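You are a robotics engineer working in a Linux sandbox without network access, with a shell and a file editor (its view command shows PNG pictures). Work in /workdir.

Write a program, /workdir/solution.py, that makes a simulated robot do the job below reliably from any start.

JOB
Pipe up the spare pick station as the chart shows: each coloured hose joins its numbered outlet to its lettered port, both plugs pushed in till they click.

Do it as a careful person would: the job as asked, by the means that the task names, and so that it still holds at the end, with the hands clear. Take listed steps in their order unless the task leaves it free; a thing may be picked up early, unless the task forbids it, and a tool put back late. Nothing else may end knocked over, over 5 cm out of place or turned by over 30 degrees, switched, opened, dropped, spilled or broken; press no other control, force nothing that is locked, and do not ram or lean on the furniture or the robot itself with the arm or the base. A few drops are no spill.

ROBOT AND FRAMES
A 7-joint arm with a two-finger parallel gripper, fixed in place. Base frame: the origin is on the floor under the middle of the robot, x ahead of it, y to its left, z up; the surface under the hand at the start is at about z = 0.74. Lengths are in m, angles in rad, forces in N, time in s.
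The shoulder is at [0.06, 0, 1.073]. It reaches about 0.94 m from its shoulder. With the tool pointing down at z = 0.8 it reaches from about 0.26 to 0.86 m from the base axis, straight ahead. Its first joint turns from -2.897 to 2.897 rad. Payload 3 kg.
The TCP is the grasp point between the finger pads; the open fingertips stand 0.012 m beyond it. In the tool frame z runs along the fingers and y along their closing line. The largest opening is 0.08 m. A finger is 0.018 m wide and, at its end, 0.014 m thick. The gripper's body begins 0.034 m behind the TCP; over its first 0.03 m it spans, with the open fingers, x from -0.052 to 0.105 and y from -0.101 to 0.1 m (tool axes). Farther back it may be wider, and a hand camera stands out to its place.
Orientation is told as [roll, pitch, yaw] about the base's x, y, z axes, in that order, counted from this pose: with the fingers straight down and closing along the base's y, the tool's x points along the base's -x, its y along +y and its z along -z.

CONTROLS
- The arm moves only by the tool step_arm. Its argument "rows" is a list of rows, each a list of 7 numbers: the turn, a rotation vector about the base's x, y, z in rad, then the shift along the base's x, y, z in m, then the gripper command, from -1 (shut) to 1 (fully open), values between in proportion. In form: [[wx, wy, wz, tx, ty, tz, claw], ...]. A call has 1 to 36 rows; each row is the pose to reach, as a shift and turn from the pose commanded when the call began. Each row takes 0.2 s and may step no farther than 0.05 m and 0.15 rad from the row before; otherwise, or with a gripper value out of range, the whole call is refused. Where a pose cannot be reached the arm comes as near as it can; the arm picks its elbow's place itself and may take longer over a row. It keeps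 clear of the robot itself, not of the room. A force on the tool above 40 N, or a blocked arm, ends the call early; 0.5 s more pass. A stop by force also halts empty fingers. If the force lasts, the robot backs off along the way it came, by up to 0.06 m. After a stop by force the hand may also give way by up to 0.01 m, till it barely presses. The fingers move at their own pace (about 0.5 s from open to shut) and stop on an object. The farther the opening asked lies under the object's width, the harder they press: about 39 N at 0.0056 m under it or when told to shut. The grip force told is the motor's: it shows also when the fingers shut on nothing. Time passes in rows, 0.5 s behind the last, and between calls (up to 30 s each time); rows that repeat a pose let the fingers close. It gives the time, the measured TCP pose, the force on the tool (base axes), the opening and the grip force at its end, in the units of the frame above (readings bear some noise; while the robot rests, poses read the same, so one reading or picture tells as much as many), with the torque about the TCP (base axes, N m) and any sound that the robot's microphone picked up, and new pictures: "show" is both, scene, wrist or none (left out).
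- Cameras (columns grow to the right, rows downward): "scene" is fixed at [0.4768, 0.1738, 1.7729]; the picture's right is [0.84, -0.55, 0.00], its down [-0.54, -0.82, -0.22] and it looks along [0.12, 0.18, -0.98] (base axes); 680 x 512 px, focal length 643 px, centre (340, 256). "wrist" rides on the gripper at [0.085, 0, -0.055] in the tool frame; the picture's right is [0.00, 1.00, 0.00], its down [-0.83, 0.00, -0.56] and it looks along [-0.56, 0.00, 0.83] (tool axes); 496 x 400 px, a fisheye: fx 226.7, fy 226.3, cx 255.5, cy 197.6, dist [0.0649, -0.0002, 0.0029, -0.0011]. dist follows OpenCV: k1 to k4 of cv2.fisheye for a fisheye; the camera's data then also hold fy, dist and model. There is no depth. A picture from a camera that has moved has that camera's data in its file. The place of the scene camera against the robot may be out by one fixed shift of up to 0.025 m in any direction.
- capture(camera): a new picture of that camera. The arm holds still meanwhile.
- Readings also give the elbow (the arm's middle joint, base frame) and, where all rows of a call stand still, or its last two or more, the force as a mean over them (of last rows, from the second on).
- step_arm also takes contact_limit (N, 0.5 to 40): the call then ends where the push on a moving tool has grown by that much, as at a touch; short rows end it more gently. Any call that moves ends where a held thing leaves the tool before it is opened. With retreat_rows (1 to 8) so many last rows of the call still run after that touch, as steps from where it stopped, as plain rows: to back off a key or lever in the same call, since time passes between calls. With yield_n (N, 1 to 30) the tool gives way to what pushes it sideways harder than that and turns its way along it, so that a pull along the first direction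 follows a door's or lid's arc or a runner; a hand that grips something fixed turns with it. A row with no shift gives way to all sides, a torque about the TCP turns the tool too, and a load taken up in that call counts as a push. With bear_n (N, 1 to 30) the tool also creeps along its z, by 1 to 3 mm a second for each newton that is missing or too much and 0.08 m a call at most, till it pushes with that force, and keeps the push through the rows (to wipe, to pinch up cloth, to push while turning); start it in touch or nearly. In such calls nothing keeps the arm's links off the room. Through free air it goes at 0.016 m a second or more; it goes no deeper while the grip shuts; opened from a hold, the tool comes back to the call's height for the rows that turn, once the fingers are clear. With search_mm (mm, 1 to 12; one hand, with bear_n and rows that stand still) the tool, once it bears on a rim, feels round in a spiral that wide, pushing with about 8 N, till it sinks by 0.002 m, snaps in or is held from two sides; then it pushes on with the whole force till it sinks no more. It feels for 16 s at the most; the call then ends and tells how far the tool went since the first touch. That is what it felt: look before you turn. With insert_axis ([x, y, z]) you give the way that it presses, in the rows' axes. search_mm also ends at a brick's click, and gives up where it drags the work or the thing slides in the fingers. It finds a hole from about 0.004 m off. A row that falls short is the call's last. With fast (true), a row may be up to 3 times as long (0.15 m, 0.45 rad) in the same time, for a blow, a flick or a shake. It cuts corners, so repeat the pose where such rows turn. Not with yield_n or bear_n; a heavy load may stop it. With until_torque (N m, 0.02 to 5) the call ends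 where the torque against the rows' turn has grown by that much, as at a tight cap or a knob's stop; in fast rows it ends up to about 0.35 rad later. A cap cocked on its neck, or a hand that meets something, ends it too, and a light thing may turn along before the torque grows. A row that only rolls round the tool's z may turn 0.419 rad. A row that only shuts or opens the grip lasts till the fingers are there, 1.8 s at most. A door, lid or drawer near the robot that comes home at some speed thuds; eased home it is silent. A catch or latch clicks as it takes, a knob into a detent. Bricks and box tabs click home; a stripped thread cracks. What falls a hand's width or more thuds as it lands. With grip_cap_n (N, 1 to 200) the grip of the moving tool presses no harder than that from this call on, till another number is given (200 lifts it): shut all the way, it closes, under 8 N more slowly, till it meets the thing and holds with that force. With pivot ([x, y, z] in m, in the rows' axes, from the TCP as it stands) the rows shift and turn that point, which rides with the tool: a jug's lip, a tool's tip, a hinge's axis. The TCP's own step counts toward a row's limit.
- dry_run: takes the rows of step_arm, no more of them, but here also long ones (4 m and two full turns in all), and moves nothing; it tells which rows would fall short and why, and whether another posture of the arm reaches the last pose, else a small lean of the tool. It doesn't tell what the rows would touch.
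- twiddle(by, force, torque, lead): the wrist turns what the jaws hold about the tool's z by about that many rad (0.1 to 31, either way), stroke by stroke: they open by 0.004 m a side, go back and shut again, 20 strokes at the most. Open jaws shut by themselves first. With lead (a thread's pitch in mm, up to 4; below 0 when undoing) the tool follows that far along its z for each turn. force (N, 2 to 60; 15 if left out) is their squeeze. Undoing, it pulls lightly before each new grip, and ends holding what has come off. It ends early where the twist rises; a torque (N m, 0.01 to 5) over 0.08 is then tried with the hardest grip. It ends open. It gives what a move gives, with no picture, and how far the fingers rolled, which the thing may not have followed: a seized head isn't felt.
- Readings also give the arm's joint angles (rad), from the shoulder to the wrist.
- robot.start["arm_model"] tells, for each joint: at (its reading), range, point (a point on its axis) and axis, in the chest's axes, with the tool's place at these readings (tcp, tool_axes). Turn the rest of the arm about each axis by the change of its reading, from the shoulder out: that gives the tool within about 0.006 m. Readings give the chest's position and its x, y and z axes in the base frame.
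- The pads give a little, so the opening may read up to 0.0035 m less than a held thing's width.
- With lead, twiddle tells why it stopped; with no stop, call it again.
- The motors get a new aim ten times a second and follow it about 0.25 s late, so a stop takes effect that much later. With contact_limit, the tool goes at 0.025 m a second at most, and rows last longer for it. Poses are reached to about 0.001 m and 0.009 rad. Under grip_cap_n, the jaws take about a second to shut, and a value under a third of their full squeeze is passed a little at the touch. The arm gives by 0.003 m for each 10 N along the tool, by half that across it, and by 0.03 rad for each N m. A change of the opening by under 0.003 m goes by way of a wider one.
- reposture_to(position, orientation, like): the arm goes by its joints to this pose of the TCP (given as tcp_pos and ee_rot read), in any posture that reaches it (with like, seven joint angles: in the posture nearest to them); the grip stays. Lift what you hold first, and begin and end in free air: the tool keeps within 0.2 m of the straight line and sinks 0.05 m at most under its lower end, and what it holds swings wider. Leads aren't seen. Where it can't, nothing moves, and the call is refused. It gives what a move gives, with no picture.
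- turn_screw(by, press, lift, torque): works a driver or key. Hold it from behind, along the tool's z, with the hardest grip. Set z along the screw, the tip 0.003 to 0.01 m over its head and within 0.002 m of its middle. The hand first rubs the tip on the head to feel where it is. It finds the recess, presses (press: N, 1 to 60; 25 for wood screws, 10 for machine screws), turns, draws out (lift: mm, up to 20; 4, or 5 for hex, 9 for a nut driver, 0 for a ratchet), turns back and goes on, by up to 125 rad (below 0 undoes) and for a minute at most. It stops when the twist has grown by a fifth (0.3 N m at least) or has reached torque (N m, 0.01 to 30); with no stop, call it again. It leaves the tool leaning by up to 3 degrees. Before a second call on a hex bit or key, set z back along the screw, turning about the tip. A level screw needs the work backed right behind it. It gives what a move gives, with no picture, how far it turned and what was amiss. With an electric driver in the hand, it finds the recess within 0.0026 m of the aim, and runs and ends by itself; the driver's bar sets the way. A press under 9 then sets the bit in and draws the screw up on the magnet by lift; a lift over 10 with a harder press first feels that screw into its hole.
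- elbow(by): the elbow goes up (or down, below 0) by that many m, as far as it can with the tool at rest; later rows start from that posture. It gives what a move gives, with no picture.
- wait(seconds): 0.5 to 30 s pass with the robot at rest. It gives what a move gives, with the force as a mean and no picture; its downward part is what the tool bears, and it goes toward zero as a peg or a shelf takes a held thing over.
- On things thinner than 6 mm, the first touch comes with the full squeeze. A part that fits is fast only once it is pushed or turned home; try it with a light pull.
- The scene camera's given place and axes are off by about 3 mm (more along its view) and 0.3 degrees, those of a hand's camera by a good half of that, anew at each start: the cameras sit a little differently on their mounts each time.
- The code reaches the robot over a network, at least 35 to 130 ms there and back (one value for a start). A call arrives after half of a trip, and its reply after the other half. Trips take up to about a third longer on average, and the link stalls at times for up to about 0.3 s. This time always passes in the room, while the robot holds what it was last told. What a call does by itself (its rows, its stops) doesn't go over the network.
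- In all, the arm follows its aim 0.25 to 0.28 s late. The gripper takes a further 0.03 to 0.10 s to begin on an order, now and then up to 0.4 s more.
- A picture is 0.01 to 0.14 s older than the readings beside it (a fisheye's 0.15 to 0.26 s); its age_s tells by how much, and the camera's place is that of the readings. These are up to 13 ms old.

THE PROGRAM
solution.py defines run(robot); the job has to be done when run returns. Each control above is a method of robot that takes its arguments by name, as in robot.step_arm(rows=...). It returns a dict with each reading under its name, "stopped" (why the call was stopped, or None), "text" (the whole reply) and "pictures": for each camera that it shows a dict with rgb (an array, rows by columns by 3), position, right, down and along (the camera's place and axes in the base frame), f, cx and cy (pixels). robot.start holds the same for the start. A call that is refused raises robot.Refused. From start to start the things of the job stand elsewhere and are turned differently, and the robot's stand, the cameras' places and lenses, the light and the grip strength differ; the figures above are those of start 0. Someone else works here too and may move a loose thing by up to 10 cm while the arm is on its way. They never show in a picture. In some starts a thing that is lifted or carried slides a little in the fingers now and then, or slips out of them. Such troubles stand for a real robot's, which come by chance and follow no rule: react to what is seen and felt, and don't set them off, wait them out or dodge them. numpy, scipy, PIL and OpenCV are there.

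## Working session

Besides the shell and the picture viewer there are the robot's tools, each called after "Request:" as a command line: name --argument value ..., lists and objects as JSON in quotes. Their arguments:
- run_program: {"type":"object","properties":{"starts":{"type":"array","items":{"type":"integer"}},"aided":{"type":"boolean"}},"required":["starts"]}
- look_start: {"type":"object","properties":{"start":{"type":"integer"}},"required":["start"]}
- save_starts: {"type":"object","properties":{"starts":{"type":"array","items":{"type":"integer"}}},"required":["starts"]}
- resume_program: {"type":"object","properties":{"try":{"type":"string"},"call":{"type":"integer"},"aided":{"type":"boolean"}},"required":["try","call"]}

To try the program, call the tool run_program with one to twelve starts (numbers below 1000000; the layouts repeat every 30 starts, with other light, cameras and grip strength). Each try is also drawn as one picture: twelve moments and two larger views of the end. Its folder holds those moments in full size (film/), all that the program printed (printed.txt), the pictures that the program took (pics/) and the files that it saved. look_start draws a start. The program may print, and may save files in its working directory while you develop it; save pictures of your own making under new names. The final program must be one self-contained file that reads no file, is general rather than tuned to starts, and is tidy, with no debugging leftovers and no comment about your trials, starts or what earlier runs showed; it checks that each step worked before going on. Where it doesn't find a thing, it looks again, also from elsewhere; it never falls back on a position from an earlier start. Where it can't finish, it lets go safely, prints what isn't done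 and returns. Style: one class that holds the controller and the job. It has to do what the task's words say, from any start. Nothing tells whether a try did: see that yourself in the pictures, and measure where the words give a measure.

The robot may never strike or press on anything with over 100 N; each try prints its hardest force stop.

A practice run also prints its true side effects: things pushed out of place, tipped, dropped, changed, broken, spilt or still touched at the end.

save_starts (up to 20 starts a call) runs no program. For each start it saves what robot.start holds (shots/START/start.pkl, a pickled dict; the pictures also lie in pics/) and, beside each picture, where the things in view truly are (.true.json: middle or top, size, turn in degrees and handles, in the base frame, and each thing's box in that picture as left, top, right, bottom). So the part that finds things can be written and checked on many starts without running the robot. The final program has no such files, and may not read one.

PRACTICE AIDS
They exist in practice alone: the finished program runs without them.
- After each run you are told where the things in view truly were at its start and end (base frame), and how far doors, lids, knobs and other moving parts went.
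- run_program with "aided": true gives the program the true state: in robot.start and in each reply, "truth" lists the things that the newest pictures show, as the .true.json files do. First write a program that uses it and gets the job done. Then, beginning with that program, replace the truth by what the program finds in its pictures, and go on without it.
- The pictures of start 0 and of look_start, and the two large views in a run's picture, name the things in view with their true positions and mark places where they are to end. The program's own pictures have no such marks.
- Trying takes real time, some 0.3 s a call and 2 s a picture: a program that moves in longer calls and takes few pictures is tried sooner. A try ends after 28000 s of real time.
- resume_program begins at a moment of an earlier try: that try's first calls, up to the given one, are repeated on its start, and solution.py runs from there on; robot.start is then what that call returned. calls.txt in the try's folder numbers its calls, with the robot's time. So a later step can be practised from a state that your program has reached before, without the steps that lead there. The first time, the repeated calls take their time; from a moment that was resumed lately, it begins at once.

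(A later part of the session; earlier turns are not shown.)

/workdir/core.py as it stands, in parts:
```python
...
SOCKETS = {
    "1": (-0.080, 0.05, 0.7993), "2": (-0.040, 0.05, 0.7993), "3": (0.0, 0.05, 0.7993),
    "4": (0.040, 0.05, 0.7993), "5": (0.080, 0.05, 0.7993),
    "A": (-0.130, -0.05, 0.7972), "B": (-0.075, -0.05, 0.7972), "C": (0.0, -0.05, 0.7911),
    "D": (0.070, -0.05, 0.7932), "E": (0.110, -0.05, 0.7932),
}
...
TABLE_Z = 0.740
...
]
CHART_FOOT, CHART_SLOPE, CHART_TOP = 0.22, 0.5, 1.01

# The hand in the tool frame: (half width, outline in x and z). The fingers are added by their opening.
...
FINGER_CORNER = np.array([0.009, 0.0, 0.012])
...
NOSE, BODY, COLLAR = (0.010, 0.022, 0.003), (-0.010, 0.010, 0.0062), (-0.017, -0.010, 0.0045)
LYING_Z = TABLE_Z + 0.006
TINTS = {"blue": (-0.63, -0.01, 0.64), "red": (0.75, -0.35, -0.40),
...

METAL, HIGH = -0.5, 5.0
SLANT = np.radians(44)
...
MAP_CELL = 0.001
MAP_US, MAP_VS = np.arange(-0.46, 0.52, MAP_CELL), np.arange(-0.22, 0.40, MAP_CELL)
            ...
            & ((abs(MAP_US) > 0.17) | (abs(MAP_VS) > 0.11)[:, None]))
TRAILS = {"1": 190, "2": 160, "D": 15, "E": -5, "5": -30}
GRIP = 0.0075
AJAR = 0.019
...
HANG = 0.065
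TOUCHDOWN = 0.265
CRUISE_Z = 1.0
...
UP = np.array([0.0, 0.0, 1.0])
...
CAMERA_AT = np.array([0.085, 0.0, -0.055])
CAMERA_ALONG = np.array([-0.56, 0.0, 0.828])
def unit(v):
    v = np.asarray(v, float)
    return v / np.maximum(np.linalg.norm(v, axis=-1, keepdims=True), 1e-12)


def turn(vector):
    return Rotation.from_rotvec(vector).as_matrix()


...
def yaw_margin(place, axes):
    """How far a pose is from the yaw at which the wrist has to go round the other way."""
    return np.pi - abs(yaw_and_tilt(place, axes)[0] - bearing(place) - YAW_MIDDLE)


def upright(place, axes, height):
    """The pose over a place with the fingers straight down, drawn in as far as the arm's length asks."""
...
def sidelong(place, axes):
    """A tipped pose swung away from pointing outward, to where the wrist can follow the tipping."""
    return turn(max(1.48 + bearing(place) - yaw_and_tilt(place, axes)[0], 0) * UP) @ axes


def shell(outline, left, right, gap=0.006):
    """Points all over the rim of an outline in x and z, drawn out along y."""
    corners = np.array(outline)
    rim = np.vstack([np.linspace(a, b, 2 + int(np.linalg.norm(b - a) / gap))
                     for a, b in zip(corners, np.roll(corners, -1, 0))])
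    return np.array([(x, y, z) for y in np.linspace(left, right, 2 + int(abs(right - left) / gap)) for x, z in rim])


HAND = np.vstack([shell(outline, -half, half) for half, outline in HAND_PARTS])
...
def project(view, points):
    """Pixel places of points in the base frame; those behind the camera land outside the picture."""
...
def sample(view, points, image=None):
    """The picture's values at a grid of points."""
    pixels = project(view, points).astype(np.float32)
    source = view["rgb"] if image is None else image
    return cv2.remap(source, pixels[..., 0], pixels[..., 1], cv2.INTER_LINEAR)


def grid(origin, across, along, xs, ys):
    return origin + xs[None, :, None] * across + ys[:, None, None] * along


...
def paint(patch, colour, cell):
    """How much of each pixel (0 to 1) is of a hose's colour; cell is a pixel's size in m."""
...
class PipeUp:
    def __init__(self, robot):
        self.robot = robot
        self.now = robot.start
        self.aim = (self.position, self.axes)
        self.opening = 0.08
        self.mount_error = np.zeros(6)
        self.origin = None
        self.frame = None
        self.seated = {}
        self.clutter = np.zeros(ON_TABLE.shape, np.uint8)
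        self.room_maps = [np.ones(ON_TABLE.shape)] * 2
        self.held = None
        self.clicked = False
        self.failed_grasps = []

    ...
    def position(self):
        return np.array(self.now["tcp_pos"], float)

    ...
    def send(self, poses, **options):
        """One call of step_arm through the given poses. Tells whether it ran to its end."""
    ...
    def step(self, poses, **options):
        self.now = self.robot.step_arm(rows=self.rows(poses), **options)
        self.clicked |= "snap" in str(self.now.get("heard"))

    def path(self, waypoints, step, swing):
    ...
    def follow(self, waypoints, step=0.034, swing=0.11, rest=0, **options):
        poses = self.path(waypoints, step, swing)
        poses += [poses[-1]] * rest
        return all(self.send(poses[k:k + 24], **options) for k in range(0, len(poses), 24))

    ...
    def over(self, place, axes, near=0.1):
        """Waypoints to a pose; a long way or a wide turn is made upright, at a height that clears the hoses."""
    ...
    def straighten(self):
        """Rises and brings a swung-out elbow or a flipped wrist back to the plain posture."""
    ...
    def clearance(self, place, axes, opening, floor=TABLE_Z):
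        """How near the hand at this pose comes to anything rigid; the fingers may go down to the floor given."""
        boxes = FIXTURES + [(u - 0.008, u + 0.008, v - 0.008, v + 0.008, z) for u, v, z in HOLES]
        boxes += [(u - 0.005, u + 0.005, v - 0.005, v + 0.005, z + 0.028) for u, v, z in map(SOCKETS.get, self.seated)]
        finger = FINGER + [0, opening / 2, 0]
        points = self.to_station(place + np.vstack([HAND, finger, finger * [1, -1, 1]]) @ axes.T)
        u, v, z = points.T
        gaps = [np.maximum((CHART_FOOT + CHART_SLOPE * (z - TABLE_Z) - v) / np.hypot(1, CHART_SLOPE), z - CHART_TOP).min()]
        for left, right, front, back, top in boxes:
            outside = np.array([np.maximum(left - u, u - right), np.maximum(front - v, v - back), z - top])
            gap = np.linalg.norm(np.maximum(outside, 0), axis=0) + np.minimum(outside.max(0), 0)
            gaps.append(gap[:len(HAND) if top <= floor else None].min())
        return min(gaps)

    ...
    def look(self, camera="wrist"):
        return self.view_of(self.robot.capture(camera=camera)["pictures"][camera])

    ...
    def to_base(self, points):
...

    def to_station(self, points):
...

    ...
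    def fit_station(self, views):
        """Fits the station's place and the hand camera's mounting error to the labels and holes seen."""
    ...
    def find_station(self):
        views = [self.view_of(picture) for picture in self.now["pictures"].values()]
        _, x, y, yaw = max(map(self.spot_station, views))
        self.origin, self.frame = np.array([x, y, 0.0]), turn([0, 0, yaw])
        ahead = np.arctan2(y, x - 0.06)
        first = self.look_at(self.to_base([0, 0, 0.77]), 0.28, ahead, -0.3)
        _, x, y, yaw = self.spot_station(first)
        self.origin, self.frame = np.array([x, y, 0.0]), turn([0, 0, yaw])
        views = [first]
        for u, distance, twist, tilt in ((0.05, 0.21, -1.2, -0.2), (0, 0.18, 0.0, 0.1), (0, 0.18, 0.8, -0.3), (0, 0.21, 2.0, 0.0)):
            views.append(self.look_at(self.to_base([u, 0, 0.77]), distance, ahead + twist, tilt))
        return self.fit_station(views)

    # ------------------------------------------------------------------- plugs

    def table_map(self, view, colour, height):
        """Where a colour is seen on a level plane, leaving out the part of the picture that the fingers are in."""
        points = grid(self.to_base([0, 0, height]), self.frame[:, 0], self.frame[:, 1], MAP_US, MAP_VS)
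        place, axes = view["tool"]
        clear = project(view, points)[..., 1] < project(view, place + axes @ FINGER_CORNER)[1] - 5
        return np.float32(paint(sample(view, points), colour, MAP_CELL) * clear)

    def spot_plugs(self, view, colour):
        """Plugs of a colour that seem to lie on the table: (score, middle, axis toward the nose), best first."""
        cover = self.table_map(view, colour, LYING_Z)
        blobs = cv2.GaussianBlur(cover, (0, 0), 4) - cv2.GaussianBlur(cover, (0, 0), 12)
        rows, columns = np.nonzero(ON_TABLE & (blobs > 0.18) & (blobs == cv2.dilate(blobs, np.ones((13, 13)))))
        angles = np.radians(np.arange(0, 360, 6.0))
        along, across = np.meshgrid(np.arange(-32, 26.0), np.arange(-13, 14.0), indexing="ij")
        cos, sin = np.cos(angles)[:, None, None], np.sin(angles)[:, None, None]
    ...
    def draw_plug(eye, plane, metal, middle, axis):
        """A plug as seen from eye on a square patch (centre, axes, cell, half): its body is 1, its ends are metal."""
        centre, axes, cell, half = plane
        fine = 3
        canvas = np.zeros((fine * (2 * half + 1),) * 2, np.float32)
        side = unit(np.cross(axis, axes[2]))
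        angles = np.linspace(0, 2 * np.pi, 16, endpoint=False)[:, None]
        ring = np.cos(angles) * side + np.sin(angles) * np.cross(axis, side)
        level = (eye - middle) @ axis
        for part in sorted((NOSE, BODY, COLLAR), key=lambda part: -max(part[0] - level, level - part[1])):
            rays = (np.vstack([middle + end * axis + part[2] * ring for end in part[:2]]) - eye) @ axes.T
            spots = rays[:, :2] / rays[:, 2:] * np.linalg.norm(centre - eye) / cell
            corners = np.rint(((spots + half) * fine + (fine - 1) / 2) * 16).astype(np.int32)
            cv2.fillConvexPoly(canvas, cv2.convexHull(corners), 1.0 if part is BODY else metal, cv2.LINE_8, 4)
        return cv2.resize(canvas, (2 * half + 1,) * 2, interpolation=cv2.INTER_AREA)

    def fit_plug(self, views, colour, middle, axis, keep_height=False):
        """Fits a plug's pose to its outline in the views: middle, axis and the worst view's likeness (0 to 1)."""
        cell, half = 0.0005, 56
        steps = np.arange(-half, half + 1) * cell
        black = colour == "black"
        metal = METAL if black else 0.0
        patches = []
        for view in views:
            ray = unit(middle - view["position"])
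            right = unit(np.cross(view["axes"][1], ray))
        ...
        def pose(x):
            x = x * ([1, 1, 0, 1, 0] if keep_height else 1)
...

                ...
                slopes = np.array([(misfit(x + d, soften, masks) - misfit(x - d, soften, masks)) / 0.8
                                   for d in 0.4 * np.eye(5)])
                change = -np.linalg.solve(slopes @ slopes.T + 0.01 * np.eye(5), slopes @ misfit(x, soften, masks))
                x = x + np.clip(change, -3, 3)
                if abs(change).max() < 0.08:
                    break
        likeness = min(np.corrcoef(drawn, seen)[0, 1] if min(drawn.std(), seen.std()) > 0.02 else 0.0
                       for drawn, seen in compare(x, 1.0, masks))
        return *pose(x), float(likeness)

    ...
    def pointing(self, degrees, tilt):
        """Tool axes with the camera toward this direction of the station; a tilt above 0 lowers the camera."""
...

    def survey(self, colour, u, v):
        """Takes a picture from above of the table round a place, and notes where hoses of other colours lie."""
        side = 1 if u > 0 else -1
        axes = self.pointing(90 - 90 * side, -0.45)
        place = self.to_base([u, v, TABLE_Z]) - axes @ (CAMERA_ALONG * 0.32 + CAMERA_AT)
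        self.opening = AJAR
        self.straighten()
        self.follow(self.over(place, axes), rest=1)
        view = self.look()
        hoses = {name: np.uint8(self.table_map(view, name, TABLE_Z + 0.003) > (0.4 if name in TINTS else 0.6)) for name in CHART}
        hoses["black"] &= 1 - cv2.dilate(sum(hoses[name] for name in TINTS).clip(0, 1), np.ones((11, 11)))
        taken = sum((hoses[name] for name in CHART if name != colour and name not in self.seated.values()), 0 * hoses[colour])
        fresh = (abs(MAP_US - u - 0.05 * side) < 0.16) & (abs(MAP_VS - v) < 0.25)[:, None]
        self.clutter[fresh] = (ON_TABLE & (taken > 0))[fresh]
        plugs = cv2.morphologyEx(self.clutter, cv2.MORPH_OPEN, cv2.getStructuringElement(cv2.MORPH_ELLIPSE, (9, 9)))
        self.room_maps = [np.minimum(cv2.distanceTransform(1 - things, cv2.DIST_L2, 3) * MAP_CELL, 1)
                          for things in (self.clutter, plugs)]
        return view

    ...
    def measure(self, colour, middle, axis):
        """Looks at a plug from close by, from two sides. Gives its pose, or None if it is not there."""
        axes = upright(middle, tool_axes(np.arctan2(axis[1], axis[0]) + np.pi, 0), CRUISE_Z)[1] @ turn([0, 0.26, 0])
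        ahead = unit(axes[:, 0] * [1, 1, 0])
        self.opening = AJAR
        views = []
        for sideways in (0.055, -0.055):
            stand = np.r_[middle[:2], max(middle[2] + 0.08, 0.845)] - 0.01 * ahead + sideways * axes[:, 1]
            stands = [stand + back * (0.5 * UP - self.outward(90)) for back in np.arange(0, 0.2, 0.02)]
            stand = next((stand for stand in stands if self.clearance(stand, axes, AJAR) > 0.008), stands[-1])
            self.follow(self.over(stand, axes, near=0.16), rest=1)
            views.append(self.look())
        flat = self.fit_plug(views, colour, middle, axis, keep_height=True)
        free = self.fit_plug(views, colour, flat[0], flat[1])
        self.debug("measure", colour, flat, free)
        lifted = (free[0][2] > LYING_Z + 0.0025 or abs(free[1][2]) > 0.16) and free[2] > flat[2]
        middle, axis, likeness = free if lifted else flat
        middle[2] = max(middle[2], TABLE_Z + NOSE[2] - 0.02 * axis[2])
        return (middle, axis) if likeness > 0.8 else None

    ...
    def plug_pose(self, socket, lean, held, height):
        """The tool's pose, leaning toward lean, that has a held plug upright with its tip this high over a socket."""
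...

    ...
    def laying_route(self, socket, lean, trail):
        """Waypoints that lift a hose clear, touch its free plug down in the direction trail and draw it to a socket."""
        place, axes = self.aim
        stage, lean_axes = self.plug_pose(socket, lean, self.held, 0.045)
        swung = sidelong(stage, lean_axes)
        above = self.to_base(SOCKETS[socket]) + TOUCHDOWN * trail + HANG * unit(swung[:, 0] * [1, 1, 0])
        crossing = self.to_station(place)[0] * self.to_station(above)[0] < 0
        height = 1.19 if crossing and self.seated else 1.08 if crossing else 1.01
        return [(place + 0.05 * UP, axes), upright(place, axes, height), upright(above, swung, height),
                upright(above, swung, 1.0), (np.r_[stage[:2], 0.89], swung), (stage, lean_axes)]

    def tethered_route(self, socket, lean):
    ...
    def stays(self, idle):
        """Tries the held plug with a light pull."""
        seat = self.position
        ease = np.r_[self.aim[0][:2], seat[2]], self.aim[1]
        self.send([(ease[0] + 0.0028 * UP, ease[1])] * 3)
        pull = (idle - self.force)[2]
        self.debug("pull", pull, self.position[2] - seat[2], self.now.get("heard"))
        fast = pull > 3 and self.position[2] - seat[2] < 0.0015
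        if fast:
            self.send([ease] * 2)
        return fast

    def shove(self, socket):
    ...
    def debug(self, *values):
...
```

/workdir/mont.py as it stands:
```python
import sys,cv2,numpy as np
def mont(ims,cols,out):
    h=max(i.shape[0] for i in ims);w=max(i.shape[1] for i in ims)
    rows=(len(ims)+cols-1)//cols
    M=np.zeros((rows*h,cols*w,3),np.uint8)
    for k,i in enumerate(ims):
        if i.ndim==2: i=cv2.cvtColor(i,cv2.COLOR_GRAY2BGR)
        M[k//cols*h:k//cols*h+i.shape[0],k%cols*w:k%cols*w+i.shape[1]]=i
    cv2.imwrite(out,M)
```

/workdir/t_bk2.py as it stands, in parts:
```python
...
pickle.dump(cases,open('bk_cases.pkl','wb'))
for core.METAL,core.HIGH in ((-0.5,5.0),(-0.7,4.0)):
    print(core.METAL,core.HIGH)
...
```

```bash
cd /workdir; python - <<'EOF'
s=open('core.py').read()
s=s.replace('''        for part in sorted((NOSE, BODY, COLLAR), key=lambda part: -max(part[0] - level, level - part[1])):''',
'''        shades = {NOSE: metal, BODY: 1.0, COLLAR: metal, STUB: 1.0 if metal else 0.0}
        for part in sorted(shades, key=lambda part: -max(part[0] - level, level - part[1])):''')
s=s.replace("1.0 if part is BODY else metal, cv2","shades[part], cv2")
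s=s.replace("LYING_Z = ","STUB = (-0.024, -0.017, 0.002)\nLYING_Z = ")
open('core.py','w').write(s)
EOF
sed -i "s/((-0.5,5.0),(-0.7,4.0))/((-0.5,5.0),(-0.4,7.0))/" t_bk2.py; python t_bk2.py
cat > t_bk4.py <<'EOF'
from core import *
import core,pickle,glob
np.set_printoptions(precision=3,suppress=True,linewidth=200)
a=PipeUp.__new__(PipeUp)
core.METAL,core.HIGH=-0.4,7.0
for run in sorted(glob.glob('runs/027_*')):
    L=[p for p in pickle.load(open(f'{run}/log.pkl','rb')) if p['cam']=='wrist' and p['tag'].startswith('survey')]
    for p in L[:2]+L[-7:]:
        a.origin,a.frame=p['origin'],p['frame']; v={**p,'rgb':np.float32(p['rgb'])}
        T=[t for t in p['truth'] if t['name']=='black hose plug']
        o=''
        for sc,m,ax in a.spot_plugs(v,'black')[:6]:
            m,ax,lk=a.fit_plug([v],'black',m,ax,True)
            d=min([np.linalg.norm(t['centre']-m) for t in T]+[1])
            o+=' %s%.2f/%.2f'%('*' if d<0.012 else '',sc,lk)+('' if d<0.012 or lk<0.4 else str(a.to_station(m)[:2]))
        print(run[9:],p['tag'],sum(t['centre'][2]<.76 for t in T),o)
EOF
python t_bk4.py
```

```text
-0.5 5.0
025_start8 z 0.7460  | [ 0.8 -0.7  0. ] yaw -0.7 pitch 0.0 lk 0.69 | [ 0.3 -0.7 -1.4] yaw -0.9 pitch -2.4 lk 0.72
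027_start12 z 0.7460  | [ 1.3 -0.5  0. ] yaw -1.3 pitch 0.0 lk 0.72 | [ 0.9 -0.5 -1.2] yaw -1.3 pitch -2.6 lk 0.74
027_start12 z 0.7490  | [ 0.9  0.3 -3. ] yaw 7.8 pitch 0.0 lk 0.39 | [0.9 1.  0.4] yaw 2.9 pitch -20.0 lk 0.72
027_start3 z 0.7460  | [2.6 0.3 0. ] yaw -1.4 pitch 0.0 lk 0.68 | [ 2.4  0.3 -0.6] yaw -1.6 pitch -2.1 lk 0.69
027_start3 z 0.7460  | [ 1.2 -1.   0. ] yaw 0.3 pitch 0.0 lk 0.63 | [ 1.2 -1.1 -0.1] yaw -0.1 pitch 1.5 lk 0.63
027_start3 z 0.7460  | [ 1.1 -0.8  0. ] yaw 0.5 pitch 0.0 lk 0.63 | [ 1.1 -0.7 -0.1] yaw 0.4 pitch -0.4 lk 0.63
027_start8 z 0.7460  | [ 1.2 -0.5  0. ] yaw -1.5 pitch 0.0 lk 0.71 | [ 1.3 -0.5  0.5] yaw -1.5 pitch -2.2 lk 0.73
027_start8 z 0.7460  | [0.3 0.5 0. ] yaw 5.3 pitch 0.0 lk 0.60 | [0.4 0.6 0.3] yaw 5.1 pitch -1.0 lk 0.60
027_start8 z 0.7460  | [0.3 1.1 0. ] yaw 4.8 pitch 0.0 lk 0.58 | [-0.1  1.  -1. ] yaw 5.2 pitch -0.7 lk 0.59
027_start8 z 0.7460  | [0.2 0.6 0. ] yaw 5.2 pitch 0.0 lk 0.63 | [0.3 0.7 0.5] yaw 4.9 pitch -0.9 lk 0.64
-0.4 7.0
025_start8 z 0.7460  | [ 0.7 -0.7  0. ] yaw -0.7 pitch 0.0 lk 0.77 | [ 0.3 -0.7 -1.4] yaw -0.8 pitch -2.0 lk 0.78
027_start12 z 0.7460  | [ 1.3 -0.4  0. ] yaw -1.4 pitch 0.0 lk 0.78 | [ 0.9 -0.5 -1.1] yaw -1.4 pitch -1.8 lk 0.79
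027_start12 z 0.7490  | [ 0.8  0.4 -3. ] yaw 6.7 pitch 0.0 lk 0.48 | [0.7 1.  0.4] yaw 3.1 pitch -21.0 lk 0.74
027_start3 z 0.7460  | [2.5 0.3 0. ] yaw -1.5 pitch 0.0 lk 0.74 | [ 2.4  0.3 -0.5] yaw -1.6 pitch -1.6 lk 0.75
027_start3 z 0.7460  | [ 1.3 -1.   0. ] yaw 0.2 pitch 0.0 lk 0.63 | [ 1.3 -1.1 -0.2] yaw 0.1 pitch 1.2 lk 0.63
027_start3 z 0.7460  | [ 1.2 -0.8  0. ] yaw 0.7 pitch 0.0 lk 0.62 | [ 1.1 -0.7 -0.1] yaw 0.6 pitch -0.6 lk 0.63
027_start8 z 0.7460  | [ 1.1 -0.4  0. ] yaw -1.5 pitch 0.0 lk 0.78 | [ 1.4 -0.4  0.7] yaw -1.5 pitch -1.7 lk 0.80
027_start8 z 0.7460  | [0.3 0.5 0. ] yaw 5.2 pitch 0.0 lk 0.63 | [0.5 0.6 0.4] yaw 5.0 pitch -0.8 lk 0.64
027_start8 z 0.7460  | [0.3 1.1 0. ] yaw 4.6 pitch 0.0 lk 0.62 | [ 0.   1.  -0.8] yaw 4.9 pitch -0.6 lk 0.63
027_start8 z 0.7460  | [0.1 0.6 0. ] yaw 5.1 pitch 0.0 lk 0.67 | [0.3 0.7 0.6] yaw 4.9 pitch -0.3 lk 0.67
start0 survey 31 2  *0.72/0.68 0.62/0.33 *0.58/0.79 0.58/-0.24 0.55/0.28 0.52/0.30
start0 survey 61 2  *0.70/0.71 0.59/-0.24 0.57/0.28 *0.53/0.77 0.48/0.25 0.48/0.23
start0 survey 536 2  0.64/0.33
start0 survey 590 2  0.54/0.38 0.45/0.29 0.41/0.36
start0 survey 608 2  *0.71/0.74 *0.59/0.80 0.58/0.40 0.55/0.25 0.50/0.28 0.49/0.26
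start0 survey 618 2  0.80/0.30 0.56/0.29 0.56/0.30 0.53/0.32 0.51/0.36 0.50/0.23
start0 survey 628 2 
start0 survey 639 2  *0.81/0.77 *0.81/0.79 0.48/0.29 0.47/0.23 0.47/0.24 0.47/0.22
start0 survey 645 2  *0.80/0.77 *0.79/0.73 0.72/0.24 0.60/0.18 0.49/0.32 0.49/0.27
start12 survey 28 2  *0.79/0.79 *0.73/0.75 0.48/0.23 0.45/0.32 0.44/0.27 0.43/0.49[-0.324  0.241]
start12 survey 57 2  *0.71/0.79 *0.70/0.70 0.60/0.28 0.56/0.25 0.45/0.22 0.45/0.50[-0.323  0.242]
start12 survey 694 2  *0.77/0.83 *0.66/0.66 0.52/0.22 0.49/0.29 0.48/0.25 0.46/0.32
start12 survey 747 1  0.84/0.40 0.53/0.42[0.15  0.383] 0.49/0.39 0.47/0.44[0.187 0.34 ] 0.44/0.41[0.234 0.282] 0.40/-0.21
start12 survey 758 0 
start12 survey 771 1  *0.93/0.74 0.66/0.53[0.111 0.384] 0.61/0.37 0.58/0.47[0.184 0.313] 0.57/0.32 0.56/0.44[ 0.092 -0.116]
start12 survey 788 1  0.67/0.19 0.49/0.38 0.48/0.41[0.192 0.358] 0.47/0.38 0.46/0.23 0.43/0.45[0.125 0.338]
start12 survey 798 1  0.58/0.29 0.52/0.27 0.44/0.35
start12 survey 805 1 
start3 survey 27 2  *0.78/0.71 *0.76/0.76 0.50/0.29 0.49/0.39 0.45/0.26
start3 survey 54 2  *0.73/0.73 *0.68/0.66 0.55/0.35 0.46/0.25 0.41/0.30
start3 survey 662 2  *0.76/0.74 *0.71/0.77 0.47/0.36 0.46/0.30 0.45/0.29 0.42/0.31
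start3 survey 720 1  0.86/0.33 0.59/0.32 0.57/0.33 0.52/0.29 0.52/0.25 0.46/0.22
start3 survey 731 1 
start3 survey 741 1  *0.80/0.80 0.65/0.48[0.153 0.347] 0.64/0.36 0.55/0.28 0.55/0.29 0.54/0.34
start3 survey 757 1  *0.78/0.75 0.64/0.42[0.127 0.388] 0.55/0.31 0.55/0.25 0.54/0.36 0.53/-0.22
start3 survey 780 1  0.58/0.28 0.47/0.28
start3 survey 784 1 
start8 survey 30 2  *0.71/0.67 *0.66/0.77 0.59/0.28 0.56/0.21 0.46/0.25 0.42/0.29
start8 survey 67 2  *0.66/0.79 *0.66/0.63 0.55/0.30 0.51/0.24 0.45/0.34 0.41/0.25
start8 survey 726 2  *0.72/0.66 *0.67/0.77 0.55/0.26 0.53/0.27 0.51/0.21 0.44/0.28
start8 survey 802 1  *0.80/0.73 0.47/0.26 0.44/0.40
start8 survey 820 1  0.53/0.28
start8 survey 833 1  *0.75/0.64 0.61/0.35 0.54/0.28 0.50/0.37 0.49/0.34 0.49/0.38
start8 survey 846 1  0.90/0.55[0.111 0.357] *0.76/0.79 0.68/0.37 0.56/0.42[0.128 0.38 ] 0.51/-0.21
start8 survey 863 1  0.49/-0.15 0.46/0.41[-0.19   0.384]
start8 survey 893 1  0.64/0.24 0.60/0.20 0.50/0.34 0.42/-0.21
```

```bash
cd /workdir; sed -i 's/METAL, HIGH = -0.5, 5.0/METAL, HIGH = -0.4, 7.0/' core.py; cat > t_ch.py <<'EOF'
from core import *
import pickle,glob,json
from mont import mont
a=PipeUp.__new__(PipeUp); ims=[]
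for run in ('027_start0','027_start3','027_start8'):
    L=pickle.load(open(f'runs/{run}/log.pkl','rb'))
    a.origin,a.frame=L[-1]['origin'],L[-1]['frame']
    for p in (L[0],L[2],L[3]):
        v={**p,'rgb':np.float32(p['rgb'])}
        m=sample(v,grid(a.to_base([0,0,.74]),a.frame[:,0],a.frame[:,1],np.arange(-.4,.45,.002),np.arange(.45,-.05,-.002)))
        ims.append(m.clip(0,255).astype(np.uint8)[...,::-1].copy())
    print([t for t in L[0]['truth'] if 'chart' in t['name']],a.origin)
mont(ims,3,'v/b.png')
EOF
python t_ch.py
```

```text
[{'name': 'piping chart', 'centre': [0.773, 0.636, 0.873], 'size': [0.42, 0.193, 0.265], 'yaw': -45.0, 'tilt': 0, 'foot_top_z': [0.74, 1.005]}] [ 5.81442297e-01  3.27175019e-01 -2.64480379e-05]
[{'name': 'piping chart', 'centre': [0.799, 0.534, 0.873], 'size': [0.42, 0.193, 0.265], 'yaw': -55.0, 'tilt': 0, 'foot_top_z': [0.74, 1.005]}] [5.10928611e-01 3.27004178e-01 4.00160435e-04]
[{'name': 'piping chart', 'centre': [0.693, 0.431, 0.873], 'size': [0.42, 0.193, 0.265], 'yaw': -37.0, 'tilt': 0, 'foot_top_z': [0.74, 1.005]}] [0.47575398 0.15107466 0.00088596]
```

View /workdir/v/b.png

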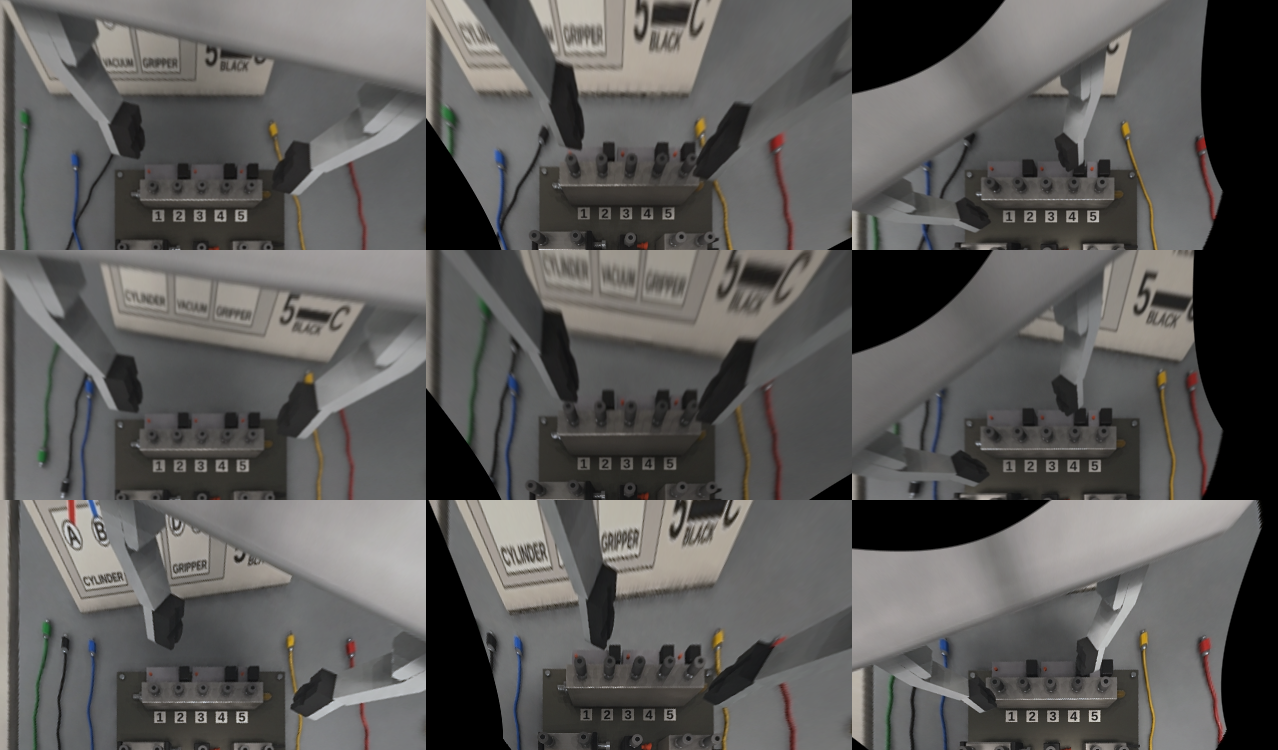

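```bash
cd /workdir; grep -h " pull " runs/027_*/dev.txt | awk '{printf "%s/%.1f ", substr($3,1,4), $4*1000} END {print ""}'; grep -B5 -A3 "HEARD pop" runs/027_start8/dev.txt | cut -c1-170 | head -12
python - <<'EOF'
s=open('core.py').read()
s=s.replace('''CHART_FOOT, CHART_SLOPE, CHART_TOP = 0.22, 0.5, 1.01
''','''CHART_WIDTH, CHART_SLOPE, CHART_TOP = 0.42, 0.5, 1.01
''')
s=s.replace('''        self.seated = {}
''','''        self.chart = None
        self.seated = {}
''',1)
s=s.replace('''        points = self.to_station(place + np.vstack([HAND, finger, finger * [1, -1, 1]]) @ axes.T)
        u, v, z = points.T
        gaps = [np.maximum((CHART_FOOT + CHART_SLOPE * (z - TABLE_Z) - v) / np.hypot(1, CHART_SLOPE), z - CHART_TOP).min()]
''','''        points = place + np.vstack([HAND, finger, finger * [1, -1, 1]]) @ axes.T
        across, back, z = ((points - self.chart[0]) @ self.chart[1]).T
        gaps = [np.max([(CHART_SLOPE * z - back) / np.hypot(1, CHART_SLOPE), z + TABLE_Z - CHART_TOP,
                        abs(across) - CHART_WIDTH / 2], axis=0).min() - 0.008]
        u, v, z = self.to_station(points).T
''')
s=s.replace('''    # ------------------------------------------------------------------- plugs

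    def table_map(self, view, colour, height):
        """Where a colour is seen on a level plane, leaving out the part of the picture that the fingers are in."""
        points = grid(self.to_base([0, 0, height]), self.frame[:, 0], self.frame[:, 1], MAP_US, MAP_VS)
        place, axes = view["tool"]
        clear = project(view, points)[..., 1] < project(view, place + axes @ FINGER_CORNER)[1] - 5
        return np.float32(paint(sample(view, points), colour, MAP_CELL) * clear)
''','''    def fit_chart(self, views):
        """Finds the chart by the edge along its foot. Gives the share of that edge that was seen."""
        cell = 0.002
        xs, ys = np.arange(-0.5, 0.5, cell), np.arange(0.17, 0.40, cell)
        step = np.float32(np.repeat([-1, 1], 5) / 5)[:, None]
        best = (-1.0, None)
        for angle in np.radians(np.arange(-24, 25.0)):
            axes = self.frame @ turn(angle * UP)
            points = grid(self.to_base(TABLE_Z * UP), axes[:, 0], axes[:, 1], xs, ys)
            edges = [cv2.filter2D(np.log(sample(view, points).mean(2) + 8), -1, step)
                     * (cv2.erode(sample(view, points, self.free_sight(view)), np.ones((11, 3))) > 0.99) for view in views]
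            edge = np.tanh(np.max(edges, axis=0) / 0.25)
            score = cv2.blur(edge, (int(CHART_WIDTH / cell), 1), borderType=cv2.BORDER_CONSTANT)
            cell_at = np.unravel_index(score.argmax(), score.shape)
            best = max(best, (score.max(), (points[cell_at], axes)), key=lambda entry: entry[0])
        self.chart = best[1]
        return best[0]

    # ------------------------------------------------------------------- plugs

    def free_sight(self, view):
        """A mask of a wrist picture that leaves out the fingers and, once it is found, the chart."""
        place, axes = view["tool"]
        mask = np.ones(view["rgb"].shape[:2], np.float32)
        mask[int(project(view, place + axes @ FINGER_CORNER)[1]) - 5:] = 0
        if self.chart is not None:
            rim = shell([(-0.5, 0), (0.5, 0), (0.5, 1), (-0.5, 1)], 0, 0, 0.1)
            rim = rim[:len(rim) // 2] @ [[CHART_WIDTH + 0.01, 0, 0], [0, 0, 0], np.array([0, CHART_SLOPE, 1]) * (CHART_TOP - TABLE_Z)]
            cv2.fillPoly(mask, [np.int32(project(view, self.chart[0] + rim @ self.chart[1].T))], 0)
        return mask

    def table_map(self, view, colour, height):
        """Where a colour is seen on a level plane."""
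        points = grid(self.to_base([0, 0, height]), self.frame[:, 0], self.frame[:, 1], MAP_US, MAP_VS)
        return np.float32(paint(sample(view, points), colour, MAP_CELL) * sample(view, points, self.free_sight(view)))
''')
open('core.py','w').write(s)
EOF
cat > t_ch.py <<'EOF'
from core import *
import pickle,glob,json,time
from mont import mont
np.set_printoptions(precision=3,suppress=True,linewidth=200)
a=PipeUp.__new__(PipeUp); ims=[]
for run in ('027_start0','027_start3','027_start8','027_start12'):
    L=pickle.load(open(f'runs/{run}/log.pkl','rb'))
    a.origin,a.frame=L[-1]['origin'],L[-1]['frame']; a.chart=None
    S=[{**p,'rgb':np.float32(p['rgb'])} for p in L if p['tag'].startswith('survey')]
    V=[S[-4],S[-1]]; t0=time.time()
    sc=a.fit_chart(V)
    t=[t for t in L[0]['truth'] if 'chart' in t['name']][0]
    print(run,[a.to_station(v['tool'][0]) for v in V],'%.2f'%sc,(np.array(t['centre'])-a.chart[0])@a.chart[1],t['yaw'],np.degrees(np.arctan2(a.chart[1][1,0],a.chart[1][0,0])),time.time()-t0)
    for v in V: ims.append(cv2.resize((v['rgb']*(0.6+0.6*a.free_sight(v)[...,None])).clip(0,255).astype(np.uint8)[...,::-1],None,fx=.62,fy=.62))
mont(ims,4,'v/b.png')
EOF
python t_ch.py
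```

```text
2.00/0.0 6.28/0.1 6.87/0.0 5.93/1.6 5.19/-0.2 4.41/0.0 7.72/0.2 6.17/0.0 4.31/0.0 5.97/0.1 9.21/0.4 0.96/4.3 9.56/0.2 7.51/0.2 8.60/0.3 5.99/0.2 8.73/0.2 7.81/0.2 6.30/0.1 4.65/0.2 4.94/0.1 2.39/0.1 5.50/0.1 7.16/0.1 4.51/0.2 7.10/0.1 11.1/0.1 7.74/0.3 2.96/0.0 4.27/0.0 6.67/0.6 4.99/0.1 5.19/0.5 10.8/0.2 6.06/0.1 2.60/0.1 6.10/0.2 -0.4/0.1 2.66/0.2 7.60/0.2 7.83/0.3 2.45/0.0 7.35/0.2 
 467.0   carry True ( ([ 0.181 -0.038  0.747]))
 467.0 gauge green -0.0011 0.4385 true shift [-0.2  0.8  1. ] w 0.0105 tilt 3
 473.5    HEARD snap
 474.7 press 4/3.8[-1  0  5] 8/6.2[-1 -2 10] 11/8.5[ 0  0 13] 14/11.4[-2  0 15]snap
 474.7 pull 2.6000 0.0001 None
 475.6    HEARD pop
 475.6 gauge green -0.0001 0.4700 true shift [ 0.6 -0.2  0.7] w 0.0104 tilt 2
 481.5    HEARD snap
 482.6 press 4/3.2[-1  0  4] 8/5.6[-1  0  6] 11/7.0[-2 -1 13] 14/10.9[ 1  0 12]snap
--
 540.2   carry True ( ([ 0.111 -0.051  0.801]))
 540.2 gauge green -0.0001 0.3881 true shift [0.3 0.6 1.2] w 0.0104 tilt 0
027_start0 [array([0.093, 0.129, 0.97 ]), array([-0.095,  0.128,  0.97 ])] 0.84 [0.003 0.092 0.133] -45.0 -44.98388760518005 1.0761466026306152
027_start3 [array([0.093, 0.131, 0.969]), array([-0.094,  0.13 ,  0.97 ])] 0.85 [-0.002  0.093  0.133] -55.0 -54.97190937861779 0.9224503040313721
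027_start8 [array([0.092, 0.13 , 0.971]), array([-0.094,  0.129,  0.969])] 0.85 [-0.002  0.092  0.132] -37.0 -37.1073703447679 0.7384612560272217
027_start12 [array([0.092, 0.129, 0.969]), array([-0.094,  0.129,  0.97 ])] 0.85 [-0.001  0.093  0.132] -44.0 -44.01349581605525 0.7264900207519531
```

View /workdir/v/b.png

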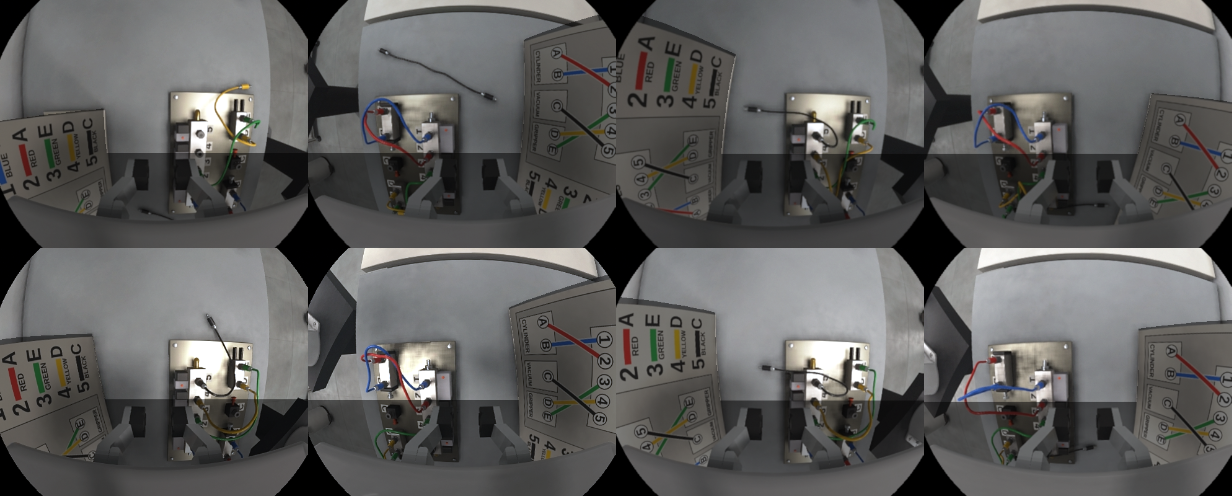

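```bash
cd /workdir
python - <<'EOF'
s=open('core.py').read()
def rep(a,b,n=1):
    global s
    assert s.count(a)>=1,a
    s=s.replace(a,b) if n==0 else s.replace(a,b,n)
rep('''        self.clicked |= "snap" in str(self.now.get("heard"))
''','''        heard = str(self.now.get("heard"))
        self.clicked = (self.clicked or "snap" in heard) and "pop" not in heard
''')
rep('''        self.send([(ease[0] + 0.0028 * UP, ease[1])] * 3)
        pull = (idle - self.force)[2]
        self.debug("pull", pull, self.position[2] - seat[2], self.now.get("heard"))
        fast = pull > 3 and self.position[2] - seat[2] < 0.0015
        if fast:
            self.send([ease] * 2)
        return fast
''','''        for lift in (0.0015, 0.0028, 0.004, 0.005):
            self.send([(ease[0] + lift * UP, ease[1])] * 3)
            pull = (idle - self.force)[2]
            self.debug("pull", pull, self.position[2] - seat[2], self.now.get("heard"))
            if self.position[2] - seat[2] > 0.0025:
                break
            if pull > 3:
                self.send([ease] * 2)
                return True
        return False
''')
rep('''        return self.fit_station(views)
''','''        marks = self.fit_station(views)
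        return marks, self.fit_chart([self.overlook(u, 0.11) for u in (-0.08, 0.08)])
''')
rep('''    def survey(self, colour, u, v):
        """Takes a picture from above of the table round a place, and notes where hoses of other colours lie."""
        side = 1 if u > 0 else -1
        axes = self.pointing(90 - 90 * side, -0.45)
        place = self.to_base([u, v, TABLE_Z]) - axes @ (CAMERA_ALONG * 0.32 + CAMERA_AT)
        self.opening = AJAR
        self.straighten()
        self.follow(self.over(place, axes), rest=1)
        view = self.look()
''','''    def overlook(self, u, v):
        """A picture from above of the table round a place."""
        axes = self.pointing(0 if u > 0 else 180, -0.45)
        place = self.to_base([u, v, TABLE_Z]) - axes @ (CAMERA_ALONG * 0.32 + CAMERA_AT)
        self.opening = AJAR
        self.straighten()
        self.follow(self.over(place, axes), rest=1)
        return self.look()

    def survey(self, colour, u, v):
        """Looks at the table round a place, and notes where hoses of other colours lie."""
        view = self.overlook(u, v)
''')
rep("(abs(MAP_US - u - 0.05 * side) < 0.16)","(abs(MAP_US - u - 0.05 * np.sign(u)) < 0.16)")
rep('''        return *pose(x), float(likeness)''','''        return *pose(x), float(likeness) / (0.75 if black else 1.0)''')
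rep('''        """Fits a plug's pose to its outline in the views: middle, axis and the worst view's likeness (0 to 1)."""''','''        """Fits a plug's pose to its outline in the views: middle, axis and the worst view's likeness (1 is good)."""''')
rep("        return (middle, axis) if likeness > 0.8 else None","""        return (middle, axis, self.trace(views, colour, middle, axis)) if likeness > 0.75 else None

    @staticmethod
    def trace(views, colour, middle, axis):
        \"\"\"Follows the hose behind a plug in two views: (point, direction toward the plug) at every centimetre.\"\"\"
        covers = [np.float32(paint(view["rgb"], colour, 0.0007)) for view in views]
        bends = 0.06 * np.array(list(itertools.product(range(-7, 8), repeat=2)))
        point, way = middle + COLLAR[0] * axis, axis
        course = []
        for _ in range(7):
            side = unit(np.cross(UP, way))
            ways = unit(way + bends @ [side, np.cross(way, side)])
            points = point - ways[:, None] * np.linspace(0.003, 0.018, 6)[:, None]
            points[..., 2] = np.maximum(points[..., 2], TABLE_Z + STUB[2])
            seen = np.min([sample(view, points, cover) for view, cover in zip(views, covers)], axis=0).mean(1)
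            k = np.argmax(seen - 0.1 * np.linalg.norm(bends, axis=1))
            if seen[k] < 0.25:
                break
            way = unit(point - points[k, -1])
            point = point - 0.01 * way
            course.append((point, way))
        return course""")
rep('''        """Looks at a plug from close by, from two sides. Gives its pose, or None if it is not there."""''','''        """Looks at a plug from close by, from two sides. Gives its pose and its hose's course, or None."""''')
rep('''        stage, lean_axes = self.plug_pose(socket, lean, self.held, 0.045)
        swung = sidelong(stage, lean_axes)
        above = self.to_base(SOCKETS[socket]) + TOUCHDOWN * trail + HANG * unit(swung[:, 0] * [1, 1, 0])
        crossing = self.to_station(place)[0] * self.to_station(above)[0] < 0
        height = 1.19 if crossing and self.seated else 1.08 if crossing else 1.01
        return [(place + 0.05 * UP, axes), upright(place, axes, height), upright(above, swung, height),
                upright(above, swung, 1.0), (np.r_[stage[:2], 0.89], swung), (stage, lean_axes)]
''','''        stage, lean_axes = self.plug_pose(socket, lean, self.held, 0.04)
        tip = np.cross(UP, trail)
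        above = np.r_[(stage + (TOUCHDOWN - HANG) * trail)[:2], 1.0]
        hanging = turn(0.6 * tip) @ lean_axes
        hanging = turn(min(yaw_margin(above, hanging) - 0.3, 0) * UP) @ hanging
        crossing = self.to_station(place)[0] * self.to_station(above)[0] < 0
        height = 1.19 if crossing and self.seated else 1.08 if crossing else 1.01
        return [(place + 0.05 * UP, axes), upright(place, axes, height), upright(above, hanging, height),
                (above, hanging), (stage + 0.06 * trail + 0.025 * UP, turn(0.35 * tip) @ lean_axes), (stage, lean_axes)]
''')
rep('''TRAILS = {"1": 190, "2": 160, "D": 15, "E": -5, "5": -30}''','''TRAILS = {"1": 190, "2": 165, "D": 22, "E": 5, "5": -32}''')
rep("TOUCHDOWN = 0.265","TOUCHDOWN = 0.28")
open('core.py','w').write(s)
EOF
cat > t_tr.py <<'EOF'
from core import *
import core,pickle,glob
from mont import mont
np.set_printoptions(precision=3,suppress=True,linewidth=200)
a=PipeUp.__new__(PipeUp); ims=[]
for run,ts in (('027_start0',(344,520,600)),('027_start8',(501,587,808)),('027_start3',(750,)),('027_start12',(780,))):
    L=[p for p in pickle.load(open(f'runs/{run}/log.pkl','rb')) if p['tag'].startswith('measure')]
    for t0 in ts:
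        k=int(np.argmin([abs(p['t']-t0) for p in L[1::2]])); V=[{**x,'rgb':np.float32(x['rgb'])} for x in L[2*k:2*k+2]]
        mid=(V[0]['tool'][0]+V[1]['tool'][0])/2
        t=min([t for t in V[0]['truth'] if 'plug' in t['name'] and t['centre'][2]<.78],key=lambda t:np.linalg.norm(t['centre']-mid)); col=t['name'].split()[0]
        ax=unit(V[0]['tool'][1][:,0]*[1,1,0]); m=np.array(t['centre'])-0.0025*ax
        m,ax,lk=a.fit_plug(V,col,m,ax); C=a.trace(V,col,m,ax)
        print(run,col,'%.2f'%lk,np.array([c[0][2] for c in C]))
        for v in V:
            im=(v['rgb']*1.3).clip(0,255).astype(np.uint8)[...,::-1].copy()
            for c in C: cv2.circle(im,tuple(np.int32(project(v,c[0]))),2,(255,0,255),-1)
            ims.append(im[100:340,100:400])
mont(ims,4,'v/b.png')
EOF
python t_tr.py
```

```text
027_start0 yellow 0.98 [0.745 0.743 0.743 0.742 0.742]
027_start0 green 0.96 [0.751 0.752 0.752]
027_start0 yellow 0.98 [0.747 0.745 0.746 0.747 0.748]
027_start8 green 0.96 [0.75  0.751 0.752 0.754]
027_start8 yellow 0.98 [0.754 0.756 0.759 0.762]
027_start8 black 0.85 [0.749 0.75  0.752 0.754 0.76  0.768 0.778]
027_start3 black 0.84 [0.746 0.746 0.748 0.749 0.753 0.761 0.771]
027_start12 black 1.00 [0.759 0.762 0.765 0.77  0.774 0.773]
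```

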